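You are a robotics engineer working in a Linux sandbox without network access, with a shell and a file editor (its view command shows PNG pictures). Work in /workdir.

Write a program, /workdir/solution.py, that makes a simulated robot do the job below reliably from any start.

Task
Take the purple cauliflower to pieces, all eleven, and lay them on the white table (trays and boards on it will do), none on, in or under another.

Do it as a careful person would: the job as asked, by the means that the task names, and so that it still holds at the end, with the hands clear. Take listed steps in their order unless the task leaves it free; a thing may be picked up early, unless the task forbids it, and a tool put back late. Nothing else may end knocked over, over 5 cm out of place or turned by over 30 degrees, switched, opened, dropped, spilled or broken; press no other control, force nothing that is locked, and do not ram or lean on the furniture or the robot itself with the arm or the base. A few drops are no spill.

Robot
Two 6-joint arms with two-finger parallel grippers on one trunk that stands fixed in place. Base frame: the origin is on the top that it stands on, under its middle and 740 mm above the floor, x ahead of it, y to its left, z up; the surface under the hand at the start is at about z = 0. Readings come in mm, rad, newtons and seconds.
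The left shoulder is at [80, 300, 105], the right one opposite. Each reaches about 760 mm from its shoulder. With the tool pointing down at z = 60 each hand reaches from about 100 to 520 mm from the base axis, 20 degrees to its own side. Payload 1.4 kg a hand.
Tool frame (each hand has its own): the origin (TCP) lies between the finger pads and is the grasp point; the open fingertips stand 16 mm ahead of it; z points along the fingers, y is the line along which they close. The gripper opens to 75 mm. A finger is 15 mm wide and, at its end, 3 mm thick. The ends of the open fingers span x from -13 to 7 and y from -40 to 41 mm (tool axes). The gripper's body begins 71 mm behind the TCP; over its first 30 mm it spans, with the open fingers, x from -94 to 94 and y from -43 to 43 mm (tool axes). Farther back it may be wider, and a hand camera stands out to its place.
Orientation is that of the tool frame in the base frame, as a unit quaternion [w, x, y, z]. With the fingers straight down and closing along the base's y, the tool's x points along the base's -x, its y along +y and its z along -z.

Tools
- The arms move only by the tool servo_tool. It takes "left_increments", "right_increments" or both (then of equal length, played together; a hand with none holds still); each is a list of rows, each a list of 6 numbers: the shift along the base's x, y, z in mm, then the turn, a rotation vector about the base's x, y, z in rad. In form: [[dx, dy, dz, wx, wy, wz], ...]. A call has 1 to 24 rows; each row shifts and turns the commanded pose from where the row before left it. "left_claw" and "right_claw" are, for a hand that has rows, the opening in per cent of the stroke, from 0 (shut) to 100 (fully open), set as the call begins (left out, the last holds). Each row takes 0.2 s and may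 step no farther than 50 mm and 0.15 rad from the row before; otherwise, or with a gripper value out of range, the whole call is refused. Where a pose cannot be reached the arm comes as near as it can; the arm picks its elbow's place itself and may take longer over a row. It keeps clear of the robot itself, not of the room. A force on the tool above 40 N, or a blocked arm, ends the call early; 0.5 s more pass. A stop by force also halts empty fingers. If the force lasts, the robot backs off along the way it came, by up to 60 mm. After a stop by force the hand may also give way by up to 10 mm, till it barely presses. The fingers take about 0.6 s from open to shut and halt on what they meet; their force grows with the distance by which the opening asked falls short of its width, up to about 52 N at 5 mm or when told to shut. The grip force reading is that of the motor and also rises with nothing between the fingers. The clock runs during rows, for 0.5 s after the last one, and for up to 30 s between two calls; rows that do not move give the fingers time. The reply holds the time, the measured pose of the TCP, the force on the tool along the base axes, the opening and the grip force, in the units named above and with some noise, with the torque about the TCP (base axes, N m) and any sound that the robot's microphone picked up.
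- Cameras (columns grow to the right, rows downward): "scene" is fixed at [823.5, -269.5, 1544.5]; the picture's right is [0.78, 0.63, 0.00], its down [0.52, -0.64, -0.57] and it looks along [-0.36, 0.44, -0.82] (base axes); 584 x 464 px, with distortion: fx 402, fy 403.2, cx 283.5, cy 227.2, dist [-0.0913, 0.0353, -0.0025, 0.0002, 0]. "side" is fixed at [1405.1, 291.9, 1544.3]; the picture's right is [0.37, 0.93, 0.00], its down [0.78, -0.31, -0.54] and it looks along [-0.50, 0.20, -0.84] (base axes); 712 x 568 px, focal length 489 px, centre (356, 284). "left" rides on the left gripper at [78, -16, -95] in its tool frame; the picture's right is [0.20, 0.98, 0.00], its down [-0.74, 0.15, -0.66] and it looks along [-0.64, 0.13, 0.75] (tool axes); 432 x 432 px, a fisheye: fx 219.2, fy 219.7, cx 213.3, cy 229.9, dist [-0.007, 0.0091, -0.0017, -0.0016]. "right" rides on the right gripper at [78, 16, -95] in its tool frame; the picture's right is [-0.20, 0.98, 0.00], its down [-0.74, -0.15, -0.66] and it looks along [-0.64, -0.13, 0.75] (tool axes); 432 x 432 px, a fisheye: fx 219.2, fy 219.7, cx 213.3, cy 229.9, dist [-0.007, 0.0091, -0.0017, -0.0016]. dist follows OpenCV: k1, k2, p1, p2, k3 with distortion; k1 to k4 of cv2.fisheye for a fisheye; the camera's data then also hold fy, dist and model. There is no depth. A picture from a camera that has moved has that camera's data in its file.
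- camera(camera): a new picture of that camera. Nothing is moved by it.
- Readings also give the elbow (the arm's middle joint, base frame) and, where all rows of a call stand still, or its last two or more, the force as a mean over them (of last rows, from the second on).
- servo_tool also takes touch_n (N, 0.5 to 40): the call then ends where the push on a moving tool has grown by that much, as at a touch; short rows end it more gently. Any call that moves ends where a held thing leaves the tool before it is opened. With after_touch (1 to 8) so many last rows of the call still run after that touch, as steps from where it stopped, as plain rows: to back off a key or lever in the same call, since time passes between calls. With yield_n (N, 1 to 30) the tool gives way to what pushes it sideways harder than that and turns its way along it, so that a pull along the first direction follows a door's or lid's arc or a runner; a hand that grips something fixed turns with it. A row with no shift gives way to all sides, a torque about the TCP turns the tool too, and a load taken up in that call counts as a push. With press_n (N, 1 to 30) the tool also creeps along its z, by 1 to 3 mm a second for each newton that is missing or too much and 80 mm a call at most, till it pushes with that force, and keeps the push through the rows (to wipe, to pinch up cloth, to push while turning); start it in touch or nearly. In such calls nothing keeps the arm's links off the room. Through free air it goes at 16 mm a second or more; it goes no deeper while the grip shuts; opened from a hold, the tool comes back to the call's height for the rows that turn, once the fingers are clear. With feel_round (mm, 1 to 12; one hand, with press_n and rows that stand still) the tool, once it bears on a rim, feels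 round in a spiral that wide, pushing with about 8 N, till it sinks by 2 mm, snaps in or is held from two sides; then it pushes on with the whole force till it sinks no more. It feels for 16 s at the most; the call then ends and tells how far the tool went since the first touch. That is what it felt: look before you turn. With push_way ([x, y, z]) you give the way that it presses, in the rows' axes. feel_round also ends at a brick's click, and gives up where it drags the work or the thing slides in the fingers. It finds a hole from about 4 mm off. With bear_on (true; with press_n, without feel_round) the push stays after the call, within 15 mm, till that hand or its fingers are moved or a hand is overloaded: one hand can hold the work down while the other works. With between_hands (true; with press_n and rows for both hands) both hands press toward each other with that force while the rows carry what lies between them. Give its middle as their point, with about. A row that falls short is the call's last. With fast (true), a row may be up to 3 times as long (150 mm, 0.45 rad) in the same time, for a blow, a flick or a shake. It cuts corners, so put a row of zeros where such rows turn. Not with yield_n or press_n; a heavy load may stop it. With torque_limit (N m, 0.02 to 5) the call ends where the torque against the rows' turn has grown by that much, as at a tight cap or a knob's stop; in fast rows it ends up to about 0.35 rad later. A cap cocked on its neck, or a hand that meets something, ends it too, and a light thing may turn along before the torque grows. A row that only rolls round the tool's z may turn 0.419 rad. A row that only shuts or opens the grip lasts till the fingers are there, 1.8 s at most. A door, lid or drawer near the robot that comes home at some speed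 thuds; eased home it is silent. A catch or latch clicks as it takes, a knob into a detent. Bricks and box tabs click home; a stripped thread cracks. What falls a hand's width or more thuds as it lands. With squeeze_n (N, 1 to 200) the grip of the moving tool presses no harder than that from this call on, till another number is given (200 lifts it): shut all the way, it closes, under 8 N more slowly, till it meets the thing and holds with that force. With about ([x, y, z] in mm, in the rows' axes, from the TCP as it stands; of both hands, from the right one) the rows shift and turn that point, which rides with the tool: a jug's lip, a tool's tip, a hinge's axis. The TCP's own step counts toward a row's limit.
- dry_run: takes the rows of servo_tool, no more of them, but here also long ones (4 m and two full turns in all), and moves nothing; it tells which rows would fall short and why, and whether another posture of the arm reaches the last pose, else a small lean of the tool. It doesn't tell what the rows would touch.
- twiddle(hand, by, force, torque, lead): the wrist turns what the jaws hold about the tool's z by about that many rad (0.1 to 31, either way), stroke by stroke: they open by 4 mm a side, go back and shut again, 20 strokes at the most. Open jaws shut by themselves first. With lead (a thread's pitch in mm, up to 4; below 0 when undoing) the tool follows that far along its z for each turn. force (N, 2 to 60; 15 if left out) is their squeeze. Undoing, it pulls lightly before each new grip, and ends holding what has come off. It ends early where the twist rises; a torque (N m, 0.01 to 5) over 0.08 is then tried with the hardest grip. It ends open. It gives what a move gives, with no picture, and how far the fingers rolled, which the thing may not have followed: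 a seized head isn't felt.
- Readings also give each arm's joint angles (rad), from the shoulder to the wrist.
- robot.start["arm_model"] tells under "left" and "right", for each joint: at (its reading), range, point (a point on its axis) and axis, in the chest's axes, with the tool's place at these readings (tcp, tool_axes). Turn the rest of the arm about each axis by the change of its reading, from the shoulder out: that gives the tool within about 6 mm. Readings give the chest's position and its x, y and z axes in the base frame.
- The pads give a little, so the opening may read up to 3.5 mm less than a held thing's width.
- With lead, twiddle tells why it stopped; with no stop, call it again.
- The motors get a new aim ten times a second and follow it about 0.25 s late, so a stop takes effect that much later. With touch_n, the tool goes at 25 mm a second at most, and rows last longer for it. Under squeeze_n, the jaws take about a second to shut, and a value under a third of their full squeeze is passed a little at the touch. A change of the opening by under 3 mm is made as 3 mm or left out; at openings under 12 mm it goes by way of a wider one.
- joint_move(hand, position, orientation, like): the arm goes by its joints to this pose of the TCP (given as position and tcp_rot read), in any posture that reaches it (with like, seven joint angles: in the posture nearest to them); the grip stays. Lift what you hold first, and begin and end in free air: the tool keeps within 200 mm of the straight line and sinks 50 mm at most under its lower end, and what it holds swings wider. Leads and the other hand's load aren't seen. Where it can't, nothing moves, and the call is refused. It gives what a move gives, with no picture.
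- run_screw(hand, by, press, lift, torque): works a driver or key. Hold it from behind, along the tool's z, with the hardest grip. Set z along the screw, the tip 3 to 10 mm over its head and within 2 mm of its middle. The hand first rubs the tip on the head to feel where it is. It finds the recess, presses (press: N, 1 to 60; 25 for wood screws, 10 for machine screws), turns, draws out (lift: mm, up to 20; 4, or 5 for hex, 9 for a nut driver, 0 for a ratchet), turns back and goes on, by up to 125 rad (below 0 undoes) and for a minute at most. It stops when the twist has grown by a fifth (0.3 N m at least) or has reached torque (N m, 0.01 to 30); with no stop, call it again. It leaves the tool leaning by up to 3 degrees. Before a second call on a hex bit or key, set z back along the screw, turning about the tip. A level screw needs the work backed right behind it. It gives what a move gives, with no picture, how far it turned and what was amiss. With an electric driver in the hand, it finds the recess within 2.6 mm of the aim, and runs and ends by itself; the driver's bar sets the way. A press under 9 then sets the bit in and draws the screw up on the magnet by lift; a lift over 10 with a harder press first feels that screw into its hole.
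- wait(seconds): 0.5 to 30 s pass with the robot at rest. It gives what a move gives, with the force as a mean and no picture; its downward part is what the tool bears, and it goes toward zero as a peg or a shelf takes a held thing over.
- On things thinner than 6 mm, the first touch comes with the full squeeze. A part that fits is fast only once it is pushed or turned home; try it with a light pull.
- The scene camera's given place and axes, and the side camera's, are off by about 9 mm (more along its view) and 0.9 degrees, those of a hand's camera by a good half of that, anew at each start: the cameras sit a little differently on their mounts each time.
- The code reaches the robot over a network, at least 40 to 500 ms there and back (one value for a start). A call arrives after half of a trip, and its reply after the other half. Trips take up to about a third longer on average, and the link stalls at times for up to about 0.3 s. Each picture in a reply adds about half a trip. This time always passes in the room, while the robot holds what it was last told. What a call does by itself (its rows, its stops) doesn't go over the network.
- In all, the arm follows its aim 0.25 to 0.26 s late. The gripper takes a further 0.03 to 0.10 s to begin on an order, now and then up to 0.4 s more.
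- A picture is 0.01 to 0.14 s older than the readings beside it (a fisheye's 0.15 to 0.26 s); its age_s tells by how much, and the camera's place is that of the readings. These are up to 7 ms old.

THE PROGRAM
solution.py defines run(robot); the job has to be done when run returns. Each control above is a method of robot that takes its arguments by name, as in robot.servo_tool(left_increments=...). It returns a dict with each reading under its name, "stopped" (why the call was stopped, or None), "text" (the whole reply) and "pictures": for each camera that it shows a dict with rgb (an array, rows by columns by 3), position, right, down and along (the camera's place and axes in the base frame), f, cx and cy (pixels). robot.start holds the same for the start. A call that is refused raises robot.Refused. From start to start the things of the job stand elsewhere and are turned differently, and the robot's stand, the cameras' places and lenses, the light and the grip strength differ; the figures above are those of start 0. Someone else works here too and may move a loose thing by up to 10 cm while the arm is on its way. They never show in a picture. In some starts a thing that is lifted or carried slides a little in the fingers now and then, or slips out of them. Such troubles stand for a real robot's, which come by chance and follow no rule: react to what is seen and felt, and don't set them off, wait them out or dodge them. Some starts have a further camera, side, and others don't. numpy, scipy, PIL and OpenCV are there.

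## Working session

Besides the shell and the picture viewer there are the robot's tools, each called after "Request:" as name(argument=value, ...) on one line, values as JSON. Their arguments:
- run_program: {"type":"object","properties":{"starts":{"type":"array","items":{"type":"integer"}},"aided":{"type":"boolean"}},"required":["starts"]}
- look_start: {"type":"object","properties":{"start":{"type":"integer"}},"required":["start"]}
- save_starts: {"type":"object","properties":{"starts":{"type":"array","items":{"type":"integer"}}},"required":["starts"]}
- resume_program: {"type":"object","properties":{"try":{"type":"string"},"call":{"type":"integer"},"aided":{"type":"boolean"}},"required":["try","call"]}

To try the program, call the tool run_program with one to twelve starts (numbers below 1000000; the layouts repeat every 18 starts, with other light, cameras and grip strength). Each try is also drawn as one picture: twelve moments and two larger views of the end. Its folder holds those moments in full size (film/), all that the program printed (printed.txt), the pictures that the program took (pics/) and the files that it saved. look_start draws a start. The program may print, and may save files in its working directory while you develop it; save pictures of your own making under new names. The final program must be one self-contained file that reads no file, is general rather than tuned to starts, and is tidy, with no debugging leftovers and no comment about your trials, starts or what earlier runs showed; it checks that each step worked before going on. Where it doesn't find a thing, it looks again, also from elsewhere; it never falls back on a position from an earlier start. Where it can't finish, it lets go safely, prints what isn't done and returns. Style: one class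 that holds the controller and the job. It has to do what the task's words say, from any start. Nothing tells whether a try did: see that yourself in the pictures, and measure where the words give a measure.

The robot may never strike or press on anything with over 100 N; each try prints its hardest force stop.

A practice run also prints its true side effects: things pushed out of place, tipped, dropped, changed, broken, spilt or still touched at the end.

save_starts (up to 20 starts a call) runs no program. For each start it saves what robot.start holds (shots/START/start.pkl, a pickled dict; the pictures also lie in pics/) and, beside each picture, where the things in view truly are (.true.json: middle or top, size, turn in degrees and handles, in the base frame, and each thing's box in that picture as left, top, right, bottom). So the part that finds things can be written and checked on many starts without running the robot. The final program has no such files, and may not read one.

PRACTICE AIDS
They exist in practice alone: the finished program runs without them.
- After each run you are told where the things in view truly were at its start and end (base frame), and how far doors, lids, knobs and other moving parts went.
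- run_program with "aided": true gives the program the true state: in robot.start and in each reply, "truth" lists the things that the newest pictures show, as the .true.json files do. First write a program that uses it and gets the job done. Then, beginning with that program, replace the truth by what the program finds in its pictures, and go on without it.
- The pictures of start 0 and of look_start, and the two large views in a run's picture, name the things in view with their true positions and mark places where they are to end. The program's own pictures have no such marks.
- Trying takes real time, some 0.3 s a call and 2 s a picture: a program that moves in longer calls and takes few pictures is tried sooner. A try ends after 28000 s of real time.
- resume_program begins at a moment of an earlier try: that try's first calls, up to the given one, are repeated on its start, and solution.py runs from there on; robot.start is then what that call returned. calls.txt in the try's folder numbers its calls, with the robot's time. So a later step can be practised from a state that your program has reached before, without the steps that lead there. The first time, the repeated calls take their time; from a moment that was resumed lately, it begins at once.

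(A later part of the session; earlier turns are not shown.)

```bash
cd /workdir && cat src/find.py src/grips.py src/stage.py; ls runs | tail -12; ls runs/170_start146 runs/170_start146/pics | head -20
```

```text
def blobs(view, least):
    """The purple patches of a picture, the largest first, each as its pixels."""
    count, labels, stats, _ = cv2.connectedComponentsWithStats(view.mask)
    order = [i for i in np.argsort(-stats[:, cv2.CC_STAT_AREA]) if i and stats[i, cv2.CC_STAT_AREA] >= least]
    return [np.argwhere(labels == i)[:, ::-1].astype(float) for i in order]


def at_height(view, camera, pixels, height):
    """Where the rays through pixels meet a level plane."""
    ways = rays(view, pixels) @ camera[:3, :3].T
    return camera[:3, 3] + ways * ((height - camera[2, 3]) / np.minimum(ways[..., 2:], -0.02))


def find_board(view, camera, near):
    """The pose of the top of the yellow board round a point, roughly; None if there is none."""
    grid = np.stack(np.meshgrid(np.arange(-240, 241, 3.0), np.arange(-240, 241, 3.0), [0]), -1)[:, :, 0] + [*near[:2], BOARD[2]]
    pixels = project(view, apply(inv(camera), grid))
    known = within(view, pixels) & (sample(view.dark + view.mask, pixels) < 0.5)
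    vote = (np.clip((sample(view.yellow, pixels) - 0.22) * 10, -1, 1) * known).astype(np.float32)
    tried = []
    for turn in np.radians(np.arange(0, 180, 4)):
        inside = (np.abs((grid - grid[80, 80])[25:-25, 25:-25] @ rot(turn * Z)) < BOARD).all(-1)
        _, score, _, (u, v) = cv2.minMaxLoc(cv2.filter2D(vote, -1, inside.astype(np.float32) / inside.sum()))
        tried.append((score, pose(grid[v, u], rot(turn * Z))))
    score, B = max(tried, key=lambda item: item[0])
    return B if score > 0.25 else None


def recognise(view, camera, blob, parts, rests, board):
    """Finds the head that makes a purple patch by trying it in each resting pose at every turn round the vertical."""
    real = np.zeros_like(view.grey)
    real[blob[:, 1].astype(int), blob[:, 0].astype(int)] = 1
    tried = []
    for rest in rests:
        for turn in np.radians(np.arange(0, 360, 15)):
            T = pose(axes=rot(turn * Z)) @ rest
            dome = apply(T, SHAPE.cells[np.isin(SHAPE.owner, list(parts))]).mean(0)
            T = pose(at_height(view, camera, blob.mean(0), dome[2]) - dome) @ T
            for again in (True, False):
                mask = render(view, inv(camera) @ T, parts)[0]
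                if again and mask.any():
                    real_at, drawn_at = at_height(view, camera, [blob.mean(0), np.argwhere(mask).mean(0)[::-1]], dome[2])
                    T = pose(real_at - drawn_at) @ T
            tried.append(((mask * real).sum() / np.maximum(mask, real).sum(), T))
    best, B = (None, None, 0.0), None if board is None else inv(camera) @ board
    for _, T in sorted(tried, key=lambda item: -item[0])[:8]:
        best = max(best, track(view, inv(camera) @ T, B, parts, (10, 0.1), (20, 10, 5, 3)), key=lambda fit: fit[2])
        if best[2] > 0.7:
            break
    return best


def recognise_faces(view, camera, spot, parts):
    """Finds a head that lies with its cut faces up, and so shows little purple, by the dark slits in them."""
    light = cv2.GaussianBlur(view.grey, (0, 0), 0.8)
    ground = cv2.morphologyEx(light, cv2.MORPH_CLOSE, np.ones((13, 13)))
    dark = (light < 0.8 * ground) & (ground > 0.6 * np.percentile(light, 85)) & (view.fingers + view.mask == 0)
    real, marks, tried = cv2.GaussianBlur(dark.astype(np.float32), (0, 0), 2.5), [], []
    for drawn, side in ((draw_face(parts, side), side) for side in (0, 1)):
        slits = ndimage.minimum_filter(cv2.morphologyEx(drawn, cv2.MORPH_CLOSE, np.ones((45, 45))) - drawn, 5)
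        marks.append([on_face(step * np.argwhere(area[::step, ::step])[:, ::-1], side)
                      for area, step in ((slits, 14), (ndimage.minimum_filter(drawn, 33), 40))])
    places = pose(np.mgrid[-100:101:5, -100:101:5, :1].reshape(3, -1).T + spot * [1, 1, 0])
    for rest, turn in itertools.product(resting_poses(parts), np.radians(np.arange(0, 360, 10))):
        T = inv(camera) @ places @ pose(-HEART * X, rot(turn * Z)) @ rest
        shown = np.flatnonzero(faces_shown(inv(T[len(T) // 2])[:3, 3]) > 0.3)
        if len(shown) and rest[2, 1] - rest[2, 2] > 0.3:
            slit, solid = (sample(real, project(view, apply(T, np.vstack([marks[side][i] for side in shown])))) for i in (0, 1))
            score = (np.sqrt(slit).mean(1) - 2 * solid.mean(1)) * slit.shape[1] ** 0.25
            tried.append((score.max(), T[score.argmax()]))
    fits = [track_face(view, T, parts, (7, 0.15)) for _, T in sorted(tried, key=lambda item: -item[0])[:8]]
    T, score = max(fits, key=lambda fit: fit[1], default=(None, 0.0))
    return T, None, score


def aligned(view, T, parts):
    """A rough pose of the head in the camera's frame, moved so that it covers the purple patch that suits it best."""
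    drawn = np.argwhere(render(view, T, parts)[0] > view.fingers)[:, ::-1]
    near = [blob for blob in blobs(view, len(drawn) / 3) if len(drawn) and norm(blob.mean(0) - drawn.mean(0)) < 130]
    if not near:
        return T
    middle = apply(T, np.mean([SHAPE.bodies[name].middle for name in parts], 0))
    was, now = rays(view, [drawn.mean(0), near[0].mean(0)])
    scale = np.clip(np.sqrt(len(drawn) / len(near[0])), 0.7, 1.4)
    return pose(scale * rot(np.cross(was, now)) @ middle - middle) @ T


def recount(view, starts, B, parts, loose, slack):
    """Like track, from some starts, for a head that may have other florets than was thought. Also returns its parts.

    Of the florets that it was thought to have, a number were heard to come loose."""
    middle, thought = np.array([15, -25, 25]), len(parts)
    pixel = norm(apply(starts[0], middle)) / view.focal[0]
    near = np.max([render(view, T, FLORETS)[0] for T in starts], 0)
    near = (ndimage.maximum_filter(near, int(24 / pixel)) > 0) & (view.fingers == 0)

    def fit(parts):
        fits = []
        for start in starts:
            T, board, score = track(view, start, B, parts, slack)
            drawn = render(view, T, parts)[0]
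            wrong = ndimage.binary_opening((drawn != view.mask) & near, iterations=round(1.3 / pixel)).sum() * pixel ** 2
            off = np.array([norm(apply(T, middle) - apply(start, middle)), apart(T, start)[1]]) / slack
            unheard = max(thought - len(parts) - loose, len(parts) - thought, 0)
            fits.append(SimpleNamespace(found=(T, board, score, parts), drawn=drawn, cost=wrong + 40 * off @ off + 200 * unheard - 200 * score))
        return min(fits, key=lambda fit: fit.cost)

    best = fit(parts)
    for _ in range(4):
        T, _, _, parts = best.found
        rivals = []
        for changed in (''.join(sorted(set(parts) ^ {name})) for name in FLORETS):
            differs = (render(view, T, changed)[0] != best.drawn) & near
            if (differs & (best.drawn != view.mask)).sum() > max(0.3 * differs.sum(), 60 / pixel ** 2):
                rivals.append(fit(changed))
        rival = min(rivals, key=lambda fit: fit.cost, default=best)
        if rival.cost > best.cost - 60:
            break
        best = rival
    return best.found


def fingertip(view, apex, root):
    """The pixel of a dark fingertip's apex before a light ground, near where apex and root of the finger are expected."""
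    along = unit(apex - root)
    across = np.array([-along[1], along[0]])
    ahead, aside = np.arange(-45, 30, 0.25), np.arange(-32, 32.1, 0.25)
    strip = sample(cv2.GaussianBlur(view.grey, (0, 0), 0.5), apex + ahead[:, None, None] * along + aside[:, None] * across)
    light, dark, base = np.percentile(strip[-120:], 60), np.percentile(strip[:80], 8), slice(0, 40)
    for _ in range(2):
        labels, count = ndimage.label(strip < (light + dark) / 2)
        sizes = np.bincount(labels[base].ravel(), minlength=count + 2)
        finger = labels == 1 + sizes[1:].argmax()
        top = np.flatnonzero(finger.any(1)).max(initial=0)
        if not 60 < top < len(ahead) - 24 or not finger[top - 60:top].any():
            return None
        column = np.nonzero(finger[top - 6:top + 1])[1].mean()
        light = np.median(strip[top + 8:top + 24, max(0, int(column) - 20):int(column) + 20])
        dark, base = np.percentile(strip[top - 60:top][finger[top - 60:top]], 25), slice(top - 60, top - 20)
    return apex + ahead[top] * along + (aside[0] + 0.25 * column) * across


def true_mount(view, mount, gap):
    """Corrects a hand camera's pose in the tool's frame by where the two fingertips show; None if they do not fit."""
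    tips = np.array([[7, side * (gap / 2 + 1.3), 16] for side in (-1, 1)])
    expected = [project(view, apply(inv(mount), points)) for points in (tips, tips * [1, 1.12, 1] - 30 * Z)]
    seen = [fingertip(view, apex, root) for apex, root in zip(*expected)]
    if seen[0] is None or seen[1] is None:
        return None

    def moved(x):
        return pose(mount[:3, 3] + x[:3], rot(np.radians(x[3:])) @ mount[:3, :3])

    def misses(x):
        return np.r_[(project(view, apply(inv(moved(x)), tips)) - seen).ravel() / 0.4, x[:3] / 6, x[3:] / 0.4]

    fit = least_squares(misses, np.zeros(6))
    return moved(fit.x) if np.abs(fit.fun).max() < 3 else None


# ---------------------------------------------------------------- grips, in the head's frame

# A floret comes off along z, so they are taken from the top down. For each: where the tip of the finger on its lower
# side goes, the way that the fingers point, the way to the other finger, the opening to come with, the force with
# which that tip is worked into a seam, and the least opening of a grip that goes deep enough to hold.
GRIPS = dict(
    D=([26, -43, 70], [-0.15, 0.2, -0.96], [-0.12, 1, 0], 49, 10, 12),
    G=([-23, -15, 68], [0.24, 0.25, -0.94], [0.96, 0, 0.25], 39, 12, 18),
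    B=([75, -13, 36], [-0.72, 0.23, -0.66], [-0.68, -0.05, 0.73], 50, 12, 22),
    I=([-36, -18, 19], [0.42, 0.25, -0.88], [0.9, 0.03, 0.43], 42, 5, 19),
    J=([-18.5, -35.5, -10], [0.75, 0.66, 0], Z, 64, 0, 31),
    H=([-5.5, -43.5, -9], [0.5, 0.87, 0], Z, 68, 0, 35),
    E=([-5, -54, 39], [-0.36, 0.68, -0.64], [0.78, 0.59, 0.19], 58, 0, 27.5),
    F=([19.5, -47, -10], [0.02, 1, 0], Z, 58, 0, 26.5),
    C=([43, -35, -10], [-0.52, 0.85, 0], Z, 58, 0, 28),
    A=([56.5, -12, -10], [-0.97, 0.24, 0], Z, 52, 0, 22))
VEER = dict(E=[0.15, -0.5, 0], J=[-0.33, -0.03, 0])  # pulled aside too: E in line with the core's hold, J away from H
TAPER = 0.35  # rad from a tool's z to the middle line of its fingers
EYE = [78, 0, -140]  # where a hand's camera is on the way to a grip, in the grip's frame


def both_rolls(middle, axes, lean=0.0, **rest):
    """The two grips that have their fingertips on either side of a point; side tells which finger is the lower one."""
    rolls = axes @ rot(-lean * Y), axes @ FLIP[:3, :3] @ rot(-lean * Y)
    return [SimpleNamespace(pose=pose(middle - R @ TIP, R), way=axes[:, 2], side=side, **rest) for side, R in zip((-1, 1), rolls)]


def blindness(grip, parts):
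    """How poorly a hand's camera sees the dome on the way to a grip."""
    dome = np.isin(SHAPE.owner, list(parts))
    in_view = dot(unit(apply(grip.pose, EYE) - SHAPE.cells[dome]), SHAPE.normals[dome]).clip(0).sum()
    return (max(0, 350 - in_view) / 90) ** 2


def grips_on(name, parts, swings=(0, -0.2, 0.2, -0.4, 0.4)):
    """Ways to take a floret, each with a measure of its faults."""
    tip, z, y, gap, push, _ = GRIPS[name]
    axes, grips = frame(z, y), []
    pivot = tip + axes @ [0, gap / 2 + 1.5, -10 * (push == 0)]
    for swing in swings:
        R = axes @ rot(swing * Y)
        grips += both_rolls(pivot + R[:, 2] * 10 * (push == 0), R, TAPER * (y is Z), name=name, tip=np.array(tip, float), gap=gap,
                            push=push, fault=(swing / 0.3) ** 2)
    for grip in grips:
        grip.fault += blindness(grip, parts)
        fingers = apply(grip.pose, np.vstack([finger_points(gap - 18, 5) - margin * X for margin in (0, 4)]))
        for other in set(parts) - {name, CORE} if not push else ():
            grip.fault += (max(0, 6 - distance_to(SHAPE.bodies[other], fingers).min()) / 2) ** 2
    return {'J': grips[:6:2], 'H': grips[1::2]}.get(name, grips) if 'H' in parts else grips  # or a finger catches on the next one


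def stem_grips(parts):
    """Ways to take the stem, with one pad on a cut face and the broad side of the fingers away from the florets."""
    grips = []
    for closing, aside in ((-Y, Z), (Z, -Y)):
        for lean in np.radians(np.arange(-90, 91, 15)):
            z = np.cos(lean) * X - np.sin(lean) * aside
            middle = (-41 if set(parts) & set('IJ') else -36) * X + 11.5 * closing + 5.5 * aside + 4 * z
            grips += both_rolls(middle, frame(z, closing), name=STEM, gap=42, push=0, fault=5 + lean ** 2)
    for grip in grips:
        grip.fault += blindness(grip, parts) * (faces_shown(apply(grip.pose, EYE)).max() < 0.62)
    return [grip for grip in grips if grip.pose[0, 0] > -0.1]


def core_grip(hand, parts):
    """How a hand holds the core: from the upright cut face, between its underside and the seat of floret D.

    While B is there, that seat is too narrow for more than the end of a finger."""
    depth = 15 if 'B' in parts else 19
    return both_rolls([16.5, -depth, 17.5], frame(-Y, Z), 0.3, name=CORE, gap=67, push=0, fault=0, depth=depth)[hand == 'left']


def lookouts(mount):
    """Poses of a hand, in the form of grips, in which its camera faces the dome."""
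    along = -direction(78, 38)
    cameras = [pose(HEART - 215 * along, frame(along, rot(roll * along) @ X) @ rot(-0.3 * X)) for roll in np.arange(0, 6.2, 0.52)]
    return [SimpleNamespace(pose=camera @ inv(mount), name=CORE, gap=75, push=0, fault=0) for camera in cameras]


def next_part(parts):
    return next((name for name in GRIPS if name in parts), CORE)


def root_of(name):
    return HEART + ROOT * SHAPE.axis.get(name, 0)


def resting_poses(parts):
    """The ways in which what is left of the head may lie on a level top, the steadiest first."""
    points = np.vstack([SHAPE.bodies[name].points for name in parts])
    middle = np.average([SHAPE.bodies[name].middle for name in parts], 0, [1 + 1.5 * (name == CORE) for name in parts])
    ways = np.vstack([-Z, Y, SPHERE])
    height = ((points - middle) @ ways.T).max(0)
    steady = height < np.where(ways @ ways.T > 0.94, height, 999).min(1) + 1.5
    downs = [0, 1]
    for i in np.argsort(height):
        if steady[i] and (ways[downs] @ ways[i]).max() < 0.92:
            downs.append(i)
    return [pose((height[i] + middle @ ways[i]) * Z, frame(-ways[i], np.cross(ways[i], [1, 0, 0.01])).T) for i in downs]


# ---------------------------------------------------------------- where the two hands work together

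PULL = 27  # N; no floret is pulled harder
BRUISE = 35.5  # N; nor does a finger press harder on one
CLAMP = 50  # N; the squeeze on the core
LAG = 0.43  # rad; an arm counts as blocked when a joint is much farther than this from its aim
KNUCKLES = np.array([(0, 0, 16), (-90, -50, -70), (-90, 50, -70), (10, -55, -70), (10, 55, -70), (100, 0, -105),
                     (-80, 0, -205), (-10, 0, -205), (-45, -36, -205), (-45, 36, -205)], float)


def strain_cost(arm, T, point, force):
    """How awkward it is for an arm to reach tool poses and to pull there; also the middle line of the arm."""
    angles, margin = posture(arm, T)
    bent = angles + strain(arm, angles, point, force)
    (_, joints, _), (sprung, sprung_joints, _) = forward(arm, angles), forward(arm, bent)
    away, away_margin = posture(arm, back(T, 70))
    margin = np.min([margin, away_margin, np.minimum(bent - arm.limits[0], arm.limits[1] - bent).min(1)], 0)
    points = np.concatenate([apply(T, KNUCKLES), apply(sprung, KNUCKLES), apply(sprung, [[0, 0, 70]])], 1)
    links = np.concatenate([joints[:, 2:], sprung_joints[:, 2:], forward(arm, away)[1][:, 2:]], 1)
    room = np.min([points[..., 2].min(1) - 80, links[..., 2].min(1) - 110, elbow_room(points) - 30, elbow_room(links) - 60], 0)
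    jump = norm(sprung[:, :3, 3] - T[:, :3, 3], axis=1)
    cost = (np.maximum(0, 0.2 - margin) / 0.06) ** 2 + (np.maximum(0, -room) / 8) ** 2 + jump / 60
    cost += (np.maximum(0, np.maximum(np.abs(bent - angles).max(1), 0.8 * norm(bent - angles, axis=1)) - LAG) / 0.04) ** 2
    return cost, angles, np.concatenate([joints[:, 2:], (joints[:, 2:3] + joints[:, 3:4]) / 2], 1)


def stage(arms, hold, grips, faults, point, pull, up, random, near):
    """A pose of the head in which one arm, near to a posture, can hold it and the other can pull at a point (both in its frame).

    The longer up is, the more is it kept upright. Returns the pose, the number of the grip that the other arm takes, and the cost."""
    count, brood = 20000, 4000
    T = pose(random.uniform([220, -120, 120], [500, 120, 380], (count, 3)), Rotation.random(count, random).as_matrix())
    picks = random.integers(len(grips), size=count)
    for spread in np.geomspace(0.5, 0.03, 10):
        force, heart = T[:, :3, :3] @ pull, apply(T, point)
        fits = strain_cost(arms[0], T @ hold, heart, -force), strain_cost(arms[1], T @ grips[picks], heart, force)
        room = norm(fits[0][2][:, :, None] - fits[1][2][:, None], axis=3).min((1, 2))
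        cost = fits[0][0] + fits[1][0] + faults[picks] + (np.maximum(0, 130 - room) / 10) ** 2 + (heart[:, 2] / 200) ** 2
        cost += norm((heart - [330, 0, 0])[:, :2] / 150, axis=1) ** 2 + (norm(up) - T[:, 2, :3] @ up) ** 2 + 0.15 * norm(fits[0][1] - near, axis=1)
        best = np.argsort(cost)[:int(900 * spread)]
        result = T[best[0]], picks[best[0]], cost[best[0]]
        parents = np.resize(best, brood)
        T, picks, size = T[parents], picks[parents], spread * (np.arange(brood) >= len(best))[:, None]
        T = pose(T[:, :3, 3] + 100 * size * random.normal(size=(brood, 3)), rot(size * random.normal(size=(brood, 3))) @ T[:, :3, :3])
        picks = np.where(random.random(brood) < 0.5 * size[:, 0], random.integers(len(grips), size=brood), picks)
    return result
166_start142
167_start142
168_start142
169_start142
170_start139
170_start140
170_start141
170_start142
170_start143
170_start144
170_start145
170_start146
runs/170_start146:
calls.txt
film
film.png
pics
printed.txt
solution.py

runs/170_start146/pics:
000_left.json
000_left.png
000_right.json
000_right.png
000_scene.json
000_scene.png
000_side.json
000_side.png
002_left.json
002_left.png
005_left.json
```

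```bash
cd /workdir && cat dev/lg.sh; wc runs/170_start146/printed.txt; cut -c1-260 runs/170_start146/printed.txt | grep -v '^ *$' | tail -150 | head -150
```

```text
#!/bin/bash
# lg.sh run "starts" [all]
for s in $2; do echo "== $s $(head -1 runs/$1_start$s/printed.txt)"; grep -v '^$' runs/$1_start$s/printed.txt | sed "s/lg3[0-9.]* | //" | sed 's/took [^|]*| //; s/ | /|/g; s/Trouble: the/T:/; s/ t[0-9]* / /; s/STOP row . (\(.\)[a-z]* hand): held thing left tool/LEFT\1/g; s/STOP row . (\(.\)[a-z]* hand): arm was blocked/BLOCKED\1/g; s/ 0,0,0 0° BAD/!/g; s/pull True /+/; s/pull False F0 /-/; s/see \([lr]\) /\1/g' | if [ -z "$3" ]; then grep -E 'T:|Trouble|BLOCKED|LEFT|thud|CENSUS|BACK|TURN|CRASH|END|Not done|Error'; else cat; fi | cut -c1-${W:-260}; done
2576 1429 9962 runs/170_start146/printed.txt
key k5234
new 235,0 | new 196,-18 | new 245,-2 | new 253,55 | 
@8 t12 ABCDEFGHIJK: new 196,5 | id l 196,5,30 True 0.70,0.00 194,-31,13 yaw114 up 0.01,0.01,1.00 | see r 0.65 24,15,2 6°  | cal 4,0,-1,-2,2,0 -2,1,0,4,1,0 mount 5:2,1,-5 4:-1,4,0 | 
@16 t34 ABCDEFGHIJK: Dl f0.4 s1 c0 | 25,-35,69/22,-1,77 g33 | w10 21,-31,64 g35 | <pop> | w12 17,-22,58 g34 | see l 0.55 -5,11,-41 7°  | lay 324,132 | 
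@42 t93 ABCEFGHIJK: Gr f0.4 s-1 c0 | -14,-13,68/11,-14,75 g23 | g20 | see r 0.00 4,-8,-2 3°  | 
@60 t128 ABCEFGHIJK: st1 360,-26,108 up1.0 | Kl f0.0 s1 | 17,-16,-2/17,-16,39 g38 | g37 | hold 0.68 0,-2,0 -1,0,0° g36.6 | 
@80 t180 ABCEFGHIJK: hold 0.77 0,-2,0 -1,0,0° g36.6 | st5 442,12,114 up0.4 | Gr f0.0 s1 | -13,-16,66/12,-16,72 g23 | g20 | <pop> | pull True F21 (19:17) g20,36 | lay 493,-240 | 
@115 t265 ABCEFHIJK: hold 0.76 0,-1,-1 -3,-1,-1° g36.3 | st5 351,62,115 up0.4 | Br f0.0 s-1 | 71,-18,39/48,-20,62 g30 | w12 65,-16,30 g30 | <pop> | w12 54,-11,26 g30 | g26 | pull True F8 (0:1) g26,36 | lay 390,-220 | 
@145 t331 ACEFHIJK: hold 0.76 -2,-1,0 -2,-6,-2° g36.3 | st10 414,20,144 up0.5 | Ir f0.0 s1 | -31,-18,21/-1,-18,35 g31 | g24 | <pop> | pull True F21 (19:18) g21,36 | lay 284,-199 | 
@175 DROP ACEFHJK Trouble: test drop
@183 t427 ACEFHJK: new 360,19 382,-175 | id l 360,19,30 True 0.58,0.36 383,1,88 yaw-47 up -0.41,0.79,-0.45 | 
@187 t434 ACEFHJK: Sl f5.0 s1 c5 | -36,-6,-1/-36,-6,27 g25 | g24 | see l 0.60 5,-1,-1 6°  | 
@201 t484 ACEFHJK: st0 335,9,133 up-0.2 | Kr f0.0 s-1 | 17,-19,-3/17,-20,38 g38 | g34 | HOLD 0.70 2,-1,-1 0,1,-1° g34.3 | SECURE | HOLD 0.73 0,-1,-2 2,0,-1° g33.7 | HOLD 0.66 0,-1,-2 3,1,-1° g33.7 | 
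@239 t563 ACEFHJK: INSPECT | HOLD 0.63 -1,-1,-1 4,0,-3° g33.3 | st0 337,2,92 up0.9 | 0.69 | 
@246 t582 ACEFHJK: see r 0.45 -5,-4,-2 2°  | hold 0.45 2,0,-5 3,3,-4° g33.0 | st13 389,61,143 up0.2 | Jl f6.4 s-1 | -19,-35,4/-19,-35,43 g36 | g33 | <pop> | pull True F22 (20:21) g33,32 | new 391,-147 | lay 369,236 | 
@277 t652 ACEFHK: HOLD 0.76 0,-1,-3 8,2,-3° g32.0 | st4 232,-45,304 up0.9 | Hl f0.0 s1 | -6,-44,4/-6,-44,48 g41 | g38 | SECURE | HOLD 0.64 1,0,-2 2,1,-2° g34.3 | hold 0.66 1,0,-2 2,1,-1° g34.6 | st13 235,-26,309 up0.9 | Hl f4.1 s1 | -10,-41,6/-9,-41,49 g40 | g
@347 t811 ACEFK: hold 0.64 0,-1,-2 7,1,-3° g32.3 | st4 260,-4,166 up0.5 | El f0.0 s1 | 7,-47,42/35,-25,49 g33 | g30 | <pop> | pull True F23 (21:21) g29,32 | new 441,241 | lay 470,128 | 
@376 DROP ACFK Trouble: test drop
@383 t892 ACFK: new 217,106 | id l 217,106,30 True 0.65,0.81 248,43,54 yaw75 up 0.09,-0.01,-1.00 | 
@387 t899 ACFK: Sl f7.5 s1 c14 | -37,2,10/-37,-25,10 g24 | g23 | see l 0.64 -1,1,0 1°  | 
@405 t954 ACFK: st5 351,62,156 up-0.9 | Kr f0.0 s-1 | 17,-20,-1/17,-20,39 g37 | g36 | see r 0.34 0,0,0 0° BAD | see r 0.36 -5,-2,3 3°  | hold 0.36 3,-1,-2 1,2,-4° g35.6 | 
@428 t1025 ACFK: INSPECT | see r 0.38 0,0,0 0° BAD | see r 0.42 -1,-2,1 4°  | HOLD 0.42 3,-1,-5 4,4,-6° g32.7 | st1 340,0,93 up0.9 | 0.73 | 
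@437 t1057 ACFK: HOLD 0.74 2,-2,-3 7,4,-7° g32.3 | st7 327,-13,249 up0.9 | Fl f0.0 s1 | 19,-46,3/19,-47,39 g32 | g29 | SECURE | hold 0.49 0,0,-1 1,0,-1° g34.6 | <pop> | pull True F19 (17:17) g29,32 | lay 262,228 | 
@475 t1141 ACK: see r 0.32 0,0,0 0° BAD | see r 0.00 0,0,0 0° BAD | HOLD 0.00 0,0,-1 1,0,-1° g32.3 | st8 440,-44,229 up0.8 | Cl f0.4 s1 | 45,-34,3/45,-34,40 g35 | g31 | SECURE | see r 0.47 -7,-4,-2 2°  | HOLD 0.47 -1,0,-4 -1,1,-2° g34.3 | see r 0.48 -5,-4,0 3°
@531 t1258 AK: see r 0.40 0,0,0 0° BAD | see r 0.00 0,0,0 0° BAD | HOLD 0.00 6,-1,-4 -3,2,-2° g32.3 | st6 386,-25,188 up0.7 | Al f0.0 s-1 | 56,-11,4/56,-11,34 g27 | g26 | SECURE | see r 0.34 0,0,0 0° BAD | see r 0.20 2,-2,1 2°  | see r 0.34 0,0,0 0° BAD | see 
@572 t1368 AK: st0 368,-12,104 up0.7 | Kr f0.0 s-1 | Trouble: the head is not as it was
@581 t1390 AK: st0 363,-26,102 up0.7 | Kr f0.0 s-1 | see r 0.40 0,0,0 0° BAD | see r 0.31 0,0,0 0° BAD | 19,-18,-1/19,-18,43 g41 | g36 | see r 0.33 0,0,0 0° BAD | see r 0.00 0,0,0 0° BAD | HOLD 0.00 2,5,-3 2,-1,-1° g36.3 | SECURE | see r 0.33 0,0,0 0° BAD | se
@611 t1466 AK: see l 0.00 0,0,0 0° BAD | see l 0.00 0,0,3 1°  | st0 366,-17,98 up0.7 | Kr f0.0 s-1 | Trouble: the head is not as it was
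@621 t1489 AK: SETDOWN | lay 370,-1 | 
@630 t1511 AK: new 430,149 | new 430,156 | new 468,-283 423,198 422,118 235,-190 | Trouble: no place to look from
new 431,163 | new 460,-292 415,193 416,114 | id r 460,-292,30 True 0.66,0.23 545,-255,0 yaw-166 up -0.00,-1.00,0.01 | 
@643 t1536 AK: Trouble: the head is out of reach
@643 t1536 AK: new 429,149 | new 430,155 | new 469,-283 423,199 422,120 | Trouble: no place to look from
new 431,163 | new 460,-293 416,194 416,114 | id r 460,-293,30 True 0.65,0.21 543,-285,2 yaw179 up 0.02,-0.80,0.60 | 
@657 t1579 AK: Trouble: the head is out of reach
@657 t1579 AK: new 429,150 | new 431,155 | new 467,-283 422,197 420,117 235,-189 | Trouble: no place to look from
new 431,163 | new 460,-293 418,195 418,116 | id r 460,-293,30 True 0.71,0.00 546,-253,-1 yaw-166 up 0.01,-1.00,0.00 | 
@671 t1620 AK: Trouble: the head is out of reach
@671 t1620 AK: new 428,149 | new 431,156 | new 468,-283 421,197 421,118 | Trouble: no place to look from
new 431,163 | new 460,-292 416,196 416,116 | id r 460,-292,30 True 0.69,0.21 549,-275,0 yaw-179 up 0.04,-1.00,0.00 | 
@685 t1652 AK: Trouble: the head is out of reach
@685 t1652 AK: new 429,149 | new 431,156 | new 468,-282 422,199 421,118 234,-189 | Trouble: no place to look from
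new 431,163 | new 460,-292 416,193 415,113 | id r 460,-292,30 True 0.68,0.20 422,-264,0 yaw102 up 0.11,-0.99,0.01 | 
@700 t1697 AK: Ar f0.7 s-1 c1 | see r 0.57 -13,-2,-1 1°  | 56,-4,1/55,-4,35 g31 | g28 | see r 0.73 -2,0,7 1°  | 
@719 t1746 AK: st5 294,46,396 up-0.8 | st5 294,46,396 up-0.8 | Kl f0.0 s1 | see l 0.52 62,12,-2 9°  | Trouble: the head is not as it was
@734 t1791 AK: st3 333,33,332 up-0.9 | Kl f0.0 s1 | see l 0.58 21,22,-11 25°  | Trouble: the head is not as it was
@745 t1825 AK: st2 367,18,253 up-0.9 | Kl f0.0 s1 | see l 0.48 55,-3,-12 17°  | Trouble: the head is not as it was
@756 t1859 AK: SETDOWN | lay 354,-17 | 
@765 t1880 AK: new 429,150 | new 430,155 429,-31 365,110 | id l 429,-31,30 True 0.00,0.60 347,18,25 yaw64 up -0.15,0.07,-0.99 | 
@772 t1896 AK: Sl f7.5 s1 c8 | see l 0.26 0,0,0 0° BAD | Trouble: the head is not where it was
@778 t1924 AK: new 429,150 | new 430,156 428,-31 365,110 | id l 428,-31,30 True 0.72,0.00 352,-12,-1 yaw-30 up -0.00,-1.00,-0.00 | 
@784 t1935 AK: Sr f16.3 s1 c16 | see r 0.42 -10,-47,-10 4°  | Trouble: the fingers met nothing
@803 t1983 AK: new 429,149 | new 430,156 428,-32 365,111 | id l 428,-32,30 True 0.72,0.00 359,6,0 yaw-44 up 0.00,-1.00,0.02 | 
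@809 t1994 AK: Sr f16.3 s1 c16 | Trouble: the fingers met nothing
@828 t2045 AK: new 430,150 | new 430,156 429,-30 | id l 429,-30,30 True 0.00,0.57 335,10,49 yaw63 up -0.19,0.01,-0.98 | 
@834 t2057 AK: Sl f7.5 s1 c8 | see l 0.60 33,19,12 24°  | Trouble: the head is not as it was
Not done: 1 florets are still on the core.
END @841 t2087 cpu328 AK
```

View /workdir/runs/170_start146/film.png

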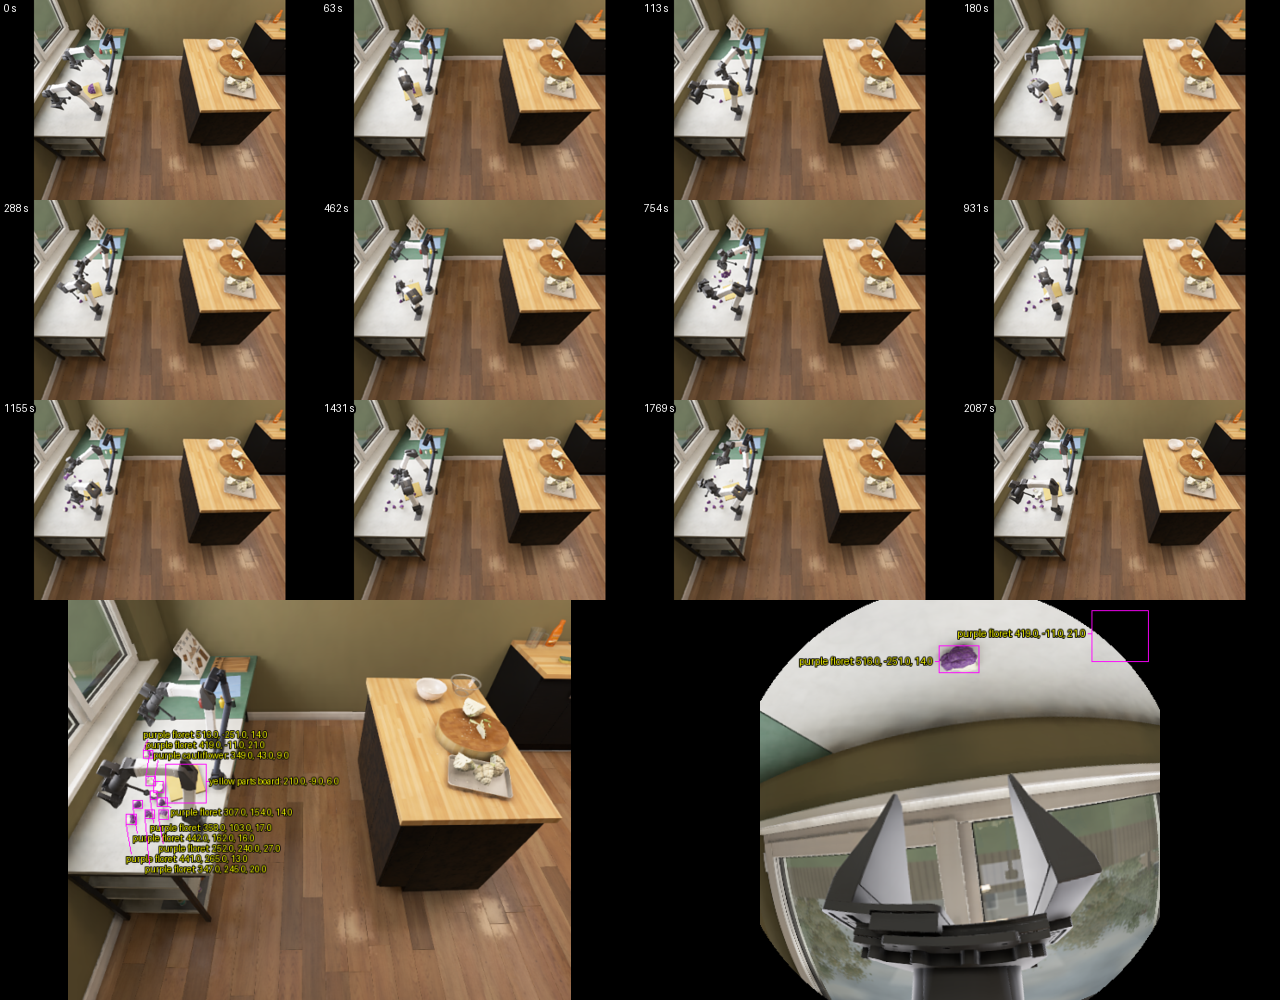

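```bash
cd /workdir && grep -h -o 'Kr f[^|]*|[^|]*| g[0-9]* | [A-Za-z]* [0-9.]* [^|]*g[0-9.]*' runs/1[3-7]*/printed.txt | awk '{print $NF}' | sort | uniq -c; echo; grep -h -o 'Kl f[^|]*|[^|]*| g[0-9]* | [A-Za-z]* [0-9.]* [^|]*g[0-9.]*' runs/1[3-7]*/printed.txt | awk '{print $NF}' | sort | uniq -c; echo; for s in 139 140 141 142 143 144 145 146; do echo $s $(grep -o '\(hold\|HOLD\) [^|]*g[0-9.]*' runs/170_start$s/printed.txt | awk '{print $NF}' | tr '\n' ' '); done; cat dev/f4.py; cat dev/b.sh dev/final.sh
```

```text
      1 g34.3
      1 g34.7
      1 g35.5
      1 g35.6
      1 g35.7
      1 g35.8
      1 g36.2
      1 g36.4
      1 g36.6
      1 g36.7
      3 g36.8
      3 g36.9
      2 g37.0
      2 g37.1

      1 g35.2
      1 g35.3
      1 g35.8
      1 g35.9
      2 g36.0
      1 g36.1
      3 g36.2
      2 g36.3
      3 g36.4
      8 g36.5
      3 g36.6
      5 g36.7
      5 g36.8
     11 g36.9
     18 g37.0
      9 g37.1
     11 g37.2
      1 g37.3
      3 g37.4
      2 g37.6
      2 g37.7
      1 g37.8
      1 g37.9
      1 g38.2
      2 g38.3

139 g36.8 g36.8 g36.8 g36.8 g36.8 g36.5 g36.2
140 g36.9 g36.9 g36.9 g35.6 g34.2 g35.0 g35.0 g35.0 g35.0 g36.3 g35.9 g35.5
141 g37.0 g37.0 g36.6 g36.6 g38.3 g38.0 g37.6 g36.6 g36.6
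142 g37.1 g37.1 g37.0
143 g36.8 g36.8 g36.8
144 g36.4 g36.4 g36.2
145 g36.7 g36.7 g36.7
146 g36.6 g36.6 g36.3 g36.3 g34.3 g33.7 g33.7 g33.3 g33.0 g32.0 g34.3 g34.6 g32.3 g35.6 g32.7 g32.3 g34.6 g32.3 g34.3 g34.3 g32.3 g34.3 g36.3
TAG='j'
def run(robot):
    VERB[0]=2;g=fresh(robot,'e5476_102',[np.array([464,263.])],'ABCEFGHIJK')
    go(g,lambda s:sum(s.failures.values())>3 or s.held==CORE)
#!/bin/bash
cd /workdir/src; cat head.py tables.py geom.py shape.py vision.py find.py face.py arm.py grips.py stage.py ctl.py job.py > ../solution.py; cd ../dev; cat x.py "$@" >> ../solution.py
#!/bin/bash
cd /workdir/src; cat head.py tables.py geom.py shape.py vision.py find.py face.py arm.py grips.py stage.py ctl.py job.py run.py > ../solution.py
```

```bash
cd /workdir && printf 'def run(robot):\n    robot.wait(seconds=0.5)\n' > solution.py
```

```text
(no output)
```

Request:
resume_program(try="170_start146", call=374)

```text
start 146: the program ran to its end; ended at 870 s after 1 calls; force stops 0; side effects: cf core broken; cf core is still touched; floret p5 is still touched; picture: runs/171_start146/film.png
truly, at the start (base frame, mm): white table top [345.0, -31.0, 0.0], turned 90.0 degrees; purple cauliflower middle [202.0, -36.0, 31.0], turned 114.0 degrees; purple floret middle [177.0, 21.0, 30.0], turned 114.0 degrees; purple floret middle [183.0, 11.0, 55.0], turned 114.0 degrees; purple floret middle [204.0, 20.0, 33.0], turned 114.0 degrees; purple floret middle [193.0, -13.0, 71.0], turned 114.0 degrees; purple floret middle [213.0, 0.0, 56.0], turned 114.0 degrees; purple floret middle [228.0, 3.0, 32.0], turned 114.0 degrees; purple floret middle [210.0, -35.0, 67.0], turned 114.0 degrees; purple floret middle [234.0, -23.0, 38.0], turned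 114.0 degrees; purple floret middle [213.0, -52.0, 55.0], turned 114.0 degrees; purple floret middle [231.0, -44.0, 35.0], turned 114.0 degrees; yellow parts board middle [210.0, -9.0, 6.0], turned -66.0 degrees
truly, at the end (base frame, mm): white table top [345.0, -31.0, 0.0], turned 90.0 degrees; purple cauliflower middle [220.0, -2.0, 121.0], turned 157.0 degrees; purple floret middle [194.0, 7.0, 176.0], turned 157.0 degrees; purple floret middle [188.0, 26.0, 157.0], turned 157.0 degrees; purple floret middle [307.0, 154.0, 14.0], turned 164.0 degrees; purple floret middle [459.0, 144.0, 29.0], turned -146.0 degrees; purple floret middle [189.0, 32.0, 128.0], turned 157.0 degrees; purple floret middle [516.0, -251.0, 14.0], turned 120.0 degrees; purple floret middle [441.0, 265.0, 13.0], turned -77.0 degrees; purple floret middle [271.0, -185.0, 14.0], turned 152.0 degrees; purple floret middle [347.0, 245.0, 20.0], turned 12.0 degrees; yellow parts board middle [210.0, -9.0, 6.0], turned -66.0 degrees
truly, parts that move: window handle turns from 0 (shut) to 90 (open) degrees: 0 at the start, 0 to 0 on the way, 0 at the end
```

```bash
cd /workdir && cp dev/final_v8.py solution.py
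```

```text
(no output)
```

```bash
cd /workdir && sed -n 170,242p runs/170_start146/calls.txt | cut -c1-170; printf 'def run(robot):\n    robot.wait(seconds=0.5)\n' > solution.py
```

```text
170 391.0 s camera
171 393.8 s servo_tool
172 396.7 s servo_tool
173 399.0 s servo_tool
174 400.9 s servo_tool
175 402.9 s servo_tool
176 406.4 s servo_tool
177 410.9 s servo_tool
178 413.3 s servo_tool
179 417.0 s servo_tool
180 418.6 s servo_tool
181 421.8 s servo_tool
182 423.7 s servo_tool
183 427.4 s servo_tool
184 431.4 s servo_tool
185 431.8 s camera
186 434.1 s servo_tool
187 434.5 s camera
188 461.7 s servo_tool
189 462.1 s camera
190 465.7 s servo_tool
191 466.0 s camera
192 468.7 s servo_tool
193 469.0 s camera
194 471.0 s servo_tool
195 472.6 s servo_tool
196 474.6 s servo_tool
197 478.1 s servo_tool
198 479.7 s servo_tool
199 481.7 s servo_tool
200 484.1 s servo_tool
201 484.5 s camera
202 489.4 s servo_tool
203 490.6 s servo_tool
204 491.0 s camera
205 496.6 s servo_tool
206 496.9 s camera
207 502.1 s servo_tool
208 502.5 s camera
209 505.7 s servo_tool
210 506.1 s camera
211 508.7 s servo_tool
212 510.3 s servo_tool
213 512.0 s servo_tool
214 514.8 s servo_tool
215 519.1 s servo_tool
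216 520.7 s servo_tool
217 523.2 s servo_tool
218 523.5 s camera
219 526.4 s servo_tool
220 526.7 s camera
221 529.4 s servo_tool
222 531.0 s servo_tool
223 531.4 s camera
224 534.1 s servo_tool
225 537.5 s servo_tool
226 539.4 s servo_tool
227 539.7 s camera
228 542.6 s servo_tool
229 542.9 s camera
230 545.7 s servo_tool
231 547.4 s servo_tool
232 547.7 s camera
233 550.3 s servo_tool
234 553.6 s servo_tool
235 555.5 s servo_tool
236 555.8 s camera
237 558.7 s servo_tool
238 562.1 s servo_tool
239 563.9 s servo_tool
240 564.3 s camera
241 570.2 s servo_tool
242 576.1 s servo_tool
```

Request:
resume_program(try="170_start146", call=203)

```text
start 146: the program ran to its end; ended at 492 s after 1 calls; force stops 0; side effects: cf core is still touched; cf core does not stay where it was left; floret p1 does not stay where it was left; floret p5 does not stay where it was left; picture: runs/172_start146/film.png
truly, at the start (base frame, mm): white table top [345.0, -31.0, 0.0], turned 90.0 degrees; purple cauliflower middle [202.0, -36.0, 31.0], turned 114.0 degrees; purple floret middle [177.0, 21.0, 30.0], turned 114.0 degrees; purple floret middle [183.0, 11.0, 55.0], turned 114.0 degrees; purple floret middle [204.0, 20.0, 33.0], turned 114.0 degrees; purple floret middle [193.0, -13.0, 71.0], turned 114.0 degrees; purple floret middle [213.0, 0.0, 56.0], turned 114.0 degrees; purple floret middle [228.0, 3.0, 32.0], turned 114.0 degrees; purple floret middle [210.0, -35.0, 67.0], turned 114.0 degrees; purple floret middle [234.0, -23.0, 38.0], turned 114.0 degrees; purple floret middle [213.0, -52.0, 55.0], turned 114.0 degrees; purple floret middle [231.0, -44.0, 35.0], turned 114.0 degrees; yellow parts board middle [210.0, -9.0, 6.0], turned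 -66.0 degrees
truly, at the end (base frame, mm): white table top [345.0, -31.0, 0.0], turned 90.0 degrees; purple cauliflower middle [303.0, 47.0, 120.0], turned -61.0 degrees; purple floret middle [407.0, -182.0, 14.0], turned 103.0 degrees; purple floret middle [307.0, 154.0, 14.0], turned 164.0 degrees; purple floret middle [516.0, -251.0, 14.0], turned 120.0 degrees; purple floret middle [296.0, 64.0, 90.0], turned -61.0 degrees; purple floret middle [271.0, -185.0, 14.0], turned 152.0 degrees; purple floret middle [292.0, 73.0, 110.0], turned -61.0 degrees; yellow parts board middle [210.0, -9.0, 6.0], turned -66.0 degrees
truly, parts that move: window handle turns from 0 (shut) to 90 (open) degrees: 0 at the start, 0 to 0 on the way, 0 at the end
```

```bash
cd /workdir && cp dev/final_v8.py solution.py
```

```text
(no output)
```

```bash
cd /workdir && printf 'def run(robot):\n    robot.wait(seconds=0.5)\n' > solution.py
```

```text
(no output)
```

Request:
resume_program(try="170_start146", call=240)

```text
start 146: the program ran to its end; ended at 566 s after 1 calls; force stops 0; side effects: cf core broken; cf core is still touched; picture: runs/173_start146/film.png
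truly, at the start (base frame, mm): white table top [345.0, -31.0, 0.0], turned 90.0 degrees; purple cauliflower middle [202.0, -36.0, 31.0], turned 114.0 degrees; purple floret middle [177.0, 21.0, 30.0], turned 114.0 degrees; purple floret middle [183.0, 11.0, 55.0], turned 114.0 degrees; purple floret middle [204.0, 20.0, 33.0], turned 114.0 degrees; purple floret middle [193.0, -13.0, 71.0], turned 114.0 degrees; purple floret middle [213.0, 0.0, 56.0], turned 114.0 degrees; purple floret middle [228.0, 3.0, 32.0], turned 114.0 degrees; purple floret middle [210.0, -35.0, 67.0], turned 114.0 degrees; purple floret middle [234.0, -23.0, 38.0], turned 114.0 degrees; purple floret middle [213.0, -52.0, 55.0], turned 114.0 degrees; purple floret middle [231.0, -44.0, 35.0], turned 114.0 degrees; yellow parts board middle [210.0, -9.0, 6.0], turned -66.0 degrees
truly, at the end (base frame, mm): white table top [345.0, -31.0, 0.0], turned 90.0 degrees; purple cauliflower middle [300.0, 48.0, 112.0], turned -63.0 degrees; purple floret middle [326.0, 1.0, 82.0], turned -63.0 degrees; purple floret middle [407.0, -182.0, 14.0], turned 103.0 degrees; purple floret middle [317.0, 21.0, 66.0], turned -63.0 degrees; purple floret middle [307.0, 154.0, 14.0], turned 164.0 degrees; purple floret middle [287.0, 29.0, 73.0], turned -63.0 degrees; purple floret middle [307.0, 49.0, 66.0], turned -63.0 degrees; purple floret middle [516.0, -251.0, 14.0], turned 120.0 degrees; purple floret middle [291.0, 64.0, 82.0], turned -62.0 degrees; purple floret middle [271.0, -185.0, 14.0], turned 152.0 degrees; purple floret middle [288.0, 73.0, 102.0], turned -62.0 degrees; yellow parts board middle [210.0, -9.0, 6.0], turned -66.0 degrees
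```

```bash
cd /workdir && cp dev/final_v8.py solution.py
```

```text
(no output)
```

```bash
cd /workdir && printf 'def run(robot):\n    r = robot.wait(seconds=0.5)\n    print(r["text"])\n' > solution.py
```

```text
(no output)
```

Request:
resume_program(try="170_start146", call=216)

```text
start 146: the program ran to its end; ended at 522 s after 1 calls; force stops 0; side effects: cf core is still touched; picture: runs/174_start146/film.png
truly, at the start (base frame, mm): white table top [345.0, -31.0, 0.0], turned 90.0 degrees; purple cauliflower middle [202.0, -36.0, 31.0], turned 114.0 degrees; purple floret middle [177.0, 21.0, 30.0], turned 114.0 degrees; purple floret middle [183.0, 11.0, 55.0], turned 114.0 degrees; purple floret middle [204.0, 20.0, 33.0], turned 114.0 degrees; purple floret middle [193.0, -13.0, 71.0], turned 114.0 degrees; purple floret middle [213.0, 0.0, 56.0], turned 114.0 degrees; purple floret middle [228.0, 3.0, 32.0], turned 114.0 degrees; purple floret middle [210.0, -35.0, 67.0], turned 114.0 degrees; purple floret middle [234.0, -23.0, 38.0], turned 114.0 degrees; purple floret middle [213.0, -52.0, 55.0], turned 114.0 degrees; purple floret middle [231.0, -44.0, 35.0], turned 114.0 degrees; yellow parts board middle [210.0, -9.0, 6.0], turned -66.0 degrees
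truly, at the end (base frame, mm): white table top [345.0, -31.0, 0.0], turned 90.0 degrees; purple cauliflower middle [301.0, 49.0, 116.0], turned -62.0 degrees; purple floret middle [328.0, 2.0, 86.0], turned -62.0 degrees; purple floret middle [407.0, -182.0, 14.0], turned 103.0 degrees; purple floret middle [319.0, 23.0, 70.0], turned -62.0 degrees; purple floret middle [307.0, 154.0, 14.0], turned 164.0 degrees; purple floret middle [289.0, 31.0, 77.0], turned -62.0 degrees; purple floret middle [309.0, 51.0, 70.0], turned -62.0 degrees; purple floret middle [516.0, -251.0, 14.0], turned 120.0 degrees; purple floret middle [293.0, 65.0, 86.0], turned -62.0 degrees; purple floret middle [271.0, -185.0, 14.0], turned 152.0 degrees; purple floret middle [289.0, 74.0, 106.0], turned -62.0 degrees; yellow parts board middle [210.0, -9.0, 6.0], turned -66.0 degrees
time: 522.0
left_position: [296.1, 71.2, 142.4]
left_tcp_rot: [0.376, 0.548, 0.722, -0.194]
left_contact_force: [-0.5, 0.4, -2.3]
left_mean force: [0.27, 0.99, -1.47]
left_moment: [-0.07, 0.08, -0.11]
left_finger_gap: 23.4
left_gripper_force: 44.1
left_joint angles: [0.651, -0.351, 0.0, 2.241, 0.438, 1.213, -0.492]
left_elbow: [4.0, 342.9, 352.9]
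right_position: [301.8, 36.5, 135.6]
right_tcp_rot: [-0.323, 0.78, -0.438, -0.31]
right_contact_force: [0.1, -0.3, 0.4]
right_mean force: [-0.29, -0.9, 0.57]
right_moment: [0.12, -0.09, 0.15]
right_finger_gap: 37.0
right_gripper_force: 16.1
right_joint angles: [0.728, 0.134, 0.0, 1.813, 0.646, 0.78, -1.155]
right_elbow: [101.1, -263.0, 366.8]
chest position: [0.1, -0.1, 105.1]
chest axes: [[1.0, 0.0, 0.0], [0.0, 1.0, 0.0], [0.0, 0.0, 1.0]]
```

Request:
resume_program(try="170_start146", call=218)

```text
start 146: the program ran to its end; ended at 525 s after 1 calls; force stops 0; side effects: cf core broken; cf core is still touched; picture: runs/175_start146/film.png
truly, at the start (base frame, mm): white table top [345.0, -31.0, 0.0], turned 90.0 degrees; purple cauliflower middle [202.0, -36.0, 31.0], turned 114.0 degrees; purple floret middle [177.0, 21.0, 30.0], turned 114.0 degrees; purple floret middle [183.0, 11.0, 55.0], turned 114.0 degrees; purple floret middle [204.0, 20.0, 33.0], turned 114.0 degrees; purple floret middle [193.0, -13.0, 71.0], turned 114.0 degrees; purple floret middle [213.0, 0.0, 56.0], turned 114.0 degrees; purple floret middle [228.0, 3.0, 32.0], turned 114.0 degrees; purple floret middle [210.0, -35.0, 67.0], turned 114.0 degrees; purple floret middle [234.0, -23.0, 38.0], turned 114.0 degrees; purple floret middle [213.0, -52.0, 55.0], turned 114.0 degrees; purple floret middle [231.0, -44.0, 35.0], turned 114.0 degrees; yellow parts board middle [210.0, -9.0, 6.0], turned -66.0 degrees
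truly, at the end (base frame, mm): white table top [345.0, -31.0, 0.0], turned 90.0 degrees; purple cauliflower middle [301.0, 49.0, 116.0], turned -63.0 degrees; purple floret middle [327.0, 1.0, 86.0], turned -63.0 degrees; purple floret middle [407.0, -182.0, 14.0], turned 103.0 degrees; purple floret middle [318.0, 22.0, 70.0], turned -63.0 degrees; purple floret middle [307.0, 154.0, 14.0], turned 164.0 degrees; purple floret middle [289.0, 31.0, 76.0], turned -63.0 degrees; purple floret middle [308.0, 50.0, 70.0], turned -63.0 degrees; purple floret middle [516.0, -251.0, 14.0], turned 120.0 degrees; purple floret middle [293.0, 65.0, 86.0], turned -63.0 degrees; purple floret middle [271.0, -185.0, 14.0], turned 152.0 degrees; purple floret middle [289.0, 74.0, 106.0], turned -63.0 degrees; yellow parts board middle [210.0, -9.0, 6.0], turned -66.0 degrees
time: 525.1
left_position: [295.9, 71.2, 141.8]
left_tcp_rot: [0.374, 0.548, 0.722, -0.194]
left_contact_force: [0.4, 1.4, -1.4]
left_mean force: [0.19, 1.15, -0.93]
left_moment: [-0.09, 0.13, -0.19]
left_finger_gap: 22.1
left_gripper_force: 41.7
left_joint angles: [0.651, -0.351, 0.0, 2.241, 0.44, 1.211, -0.492]
left_elbow: [3.9, 343.1, 353.0]
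right_position: [302.0, 36.2, 134.9]
right_tcp_rot: [-0.323, 0.781, -0.436, -0.309]
right_contact_force: [-0.6, -0.9, -0.3]
right_mean force: [-0.68, -1.22, 0.21]
right_moment: [0.17, -0.18, 0.17]
right_finger_gap: 34.3
right_gripper_force: 40.2
right_joint angles: [0.728, 0.134, 0.0, 1.815, 0.646, 0.78, -1.162]
right_elbow: [101.1, -263.0, 366.8]
chest position: [0.1, -0.1, 105.1]
chest axes: [[1.0, 0.0, 0.0], [0.0, 1.0, 0.0], [0.0, 0.0, 1.0]]
```

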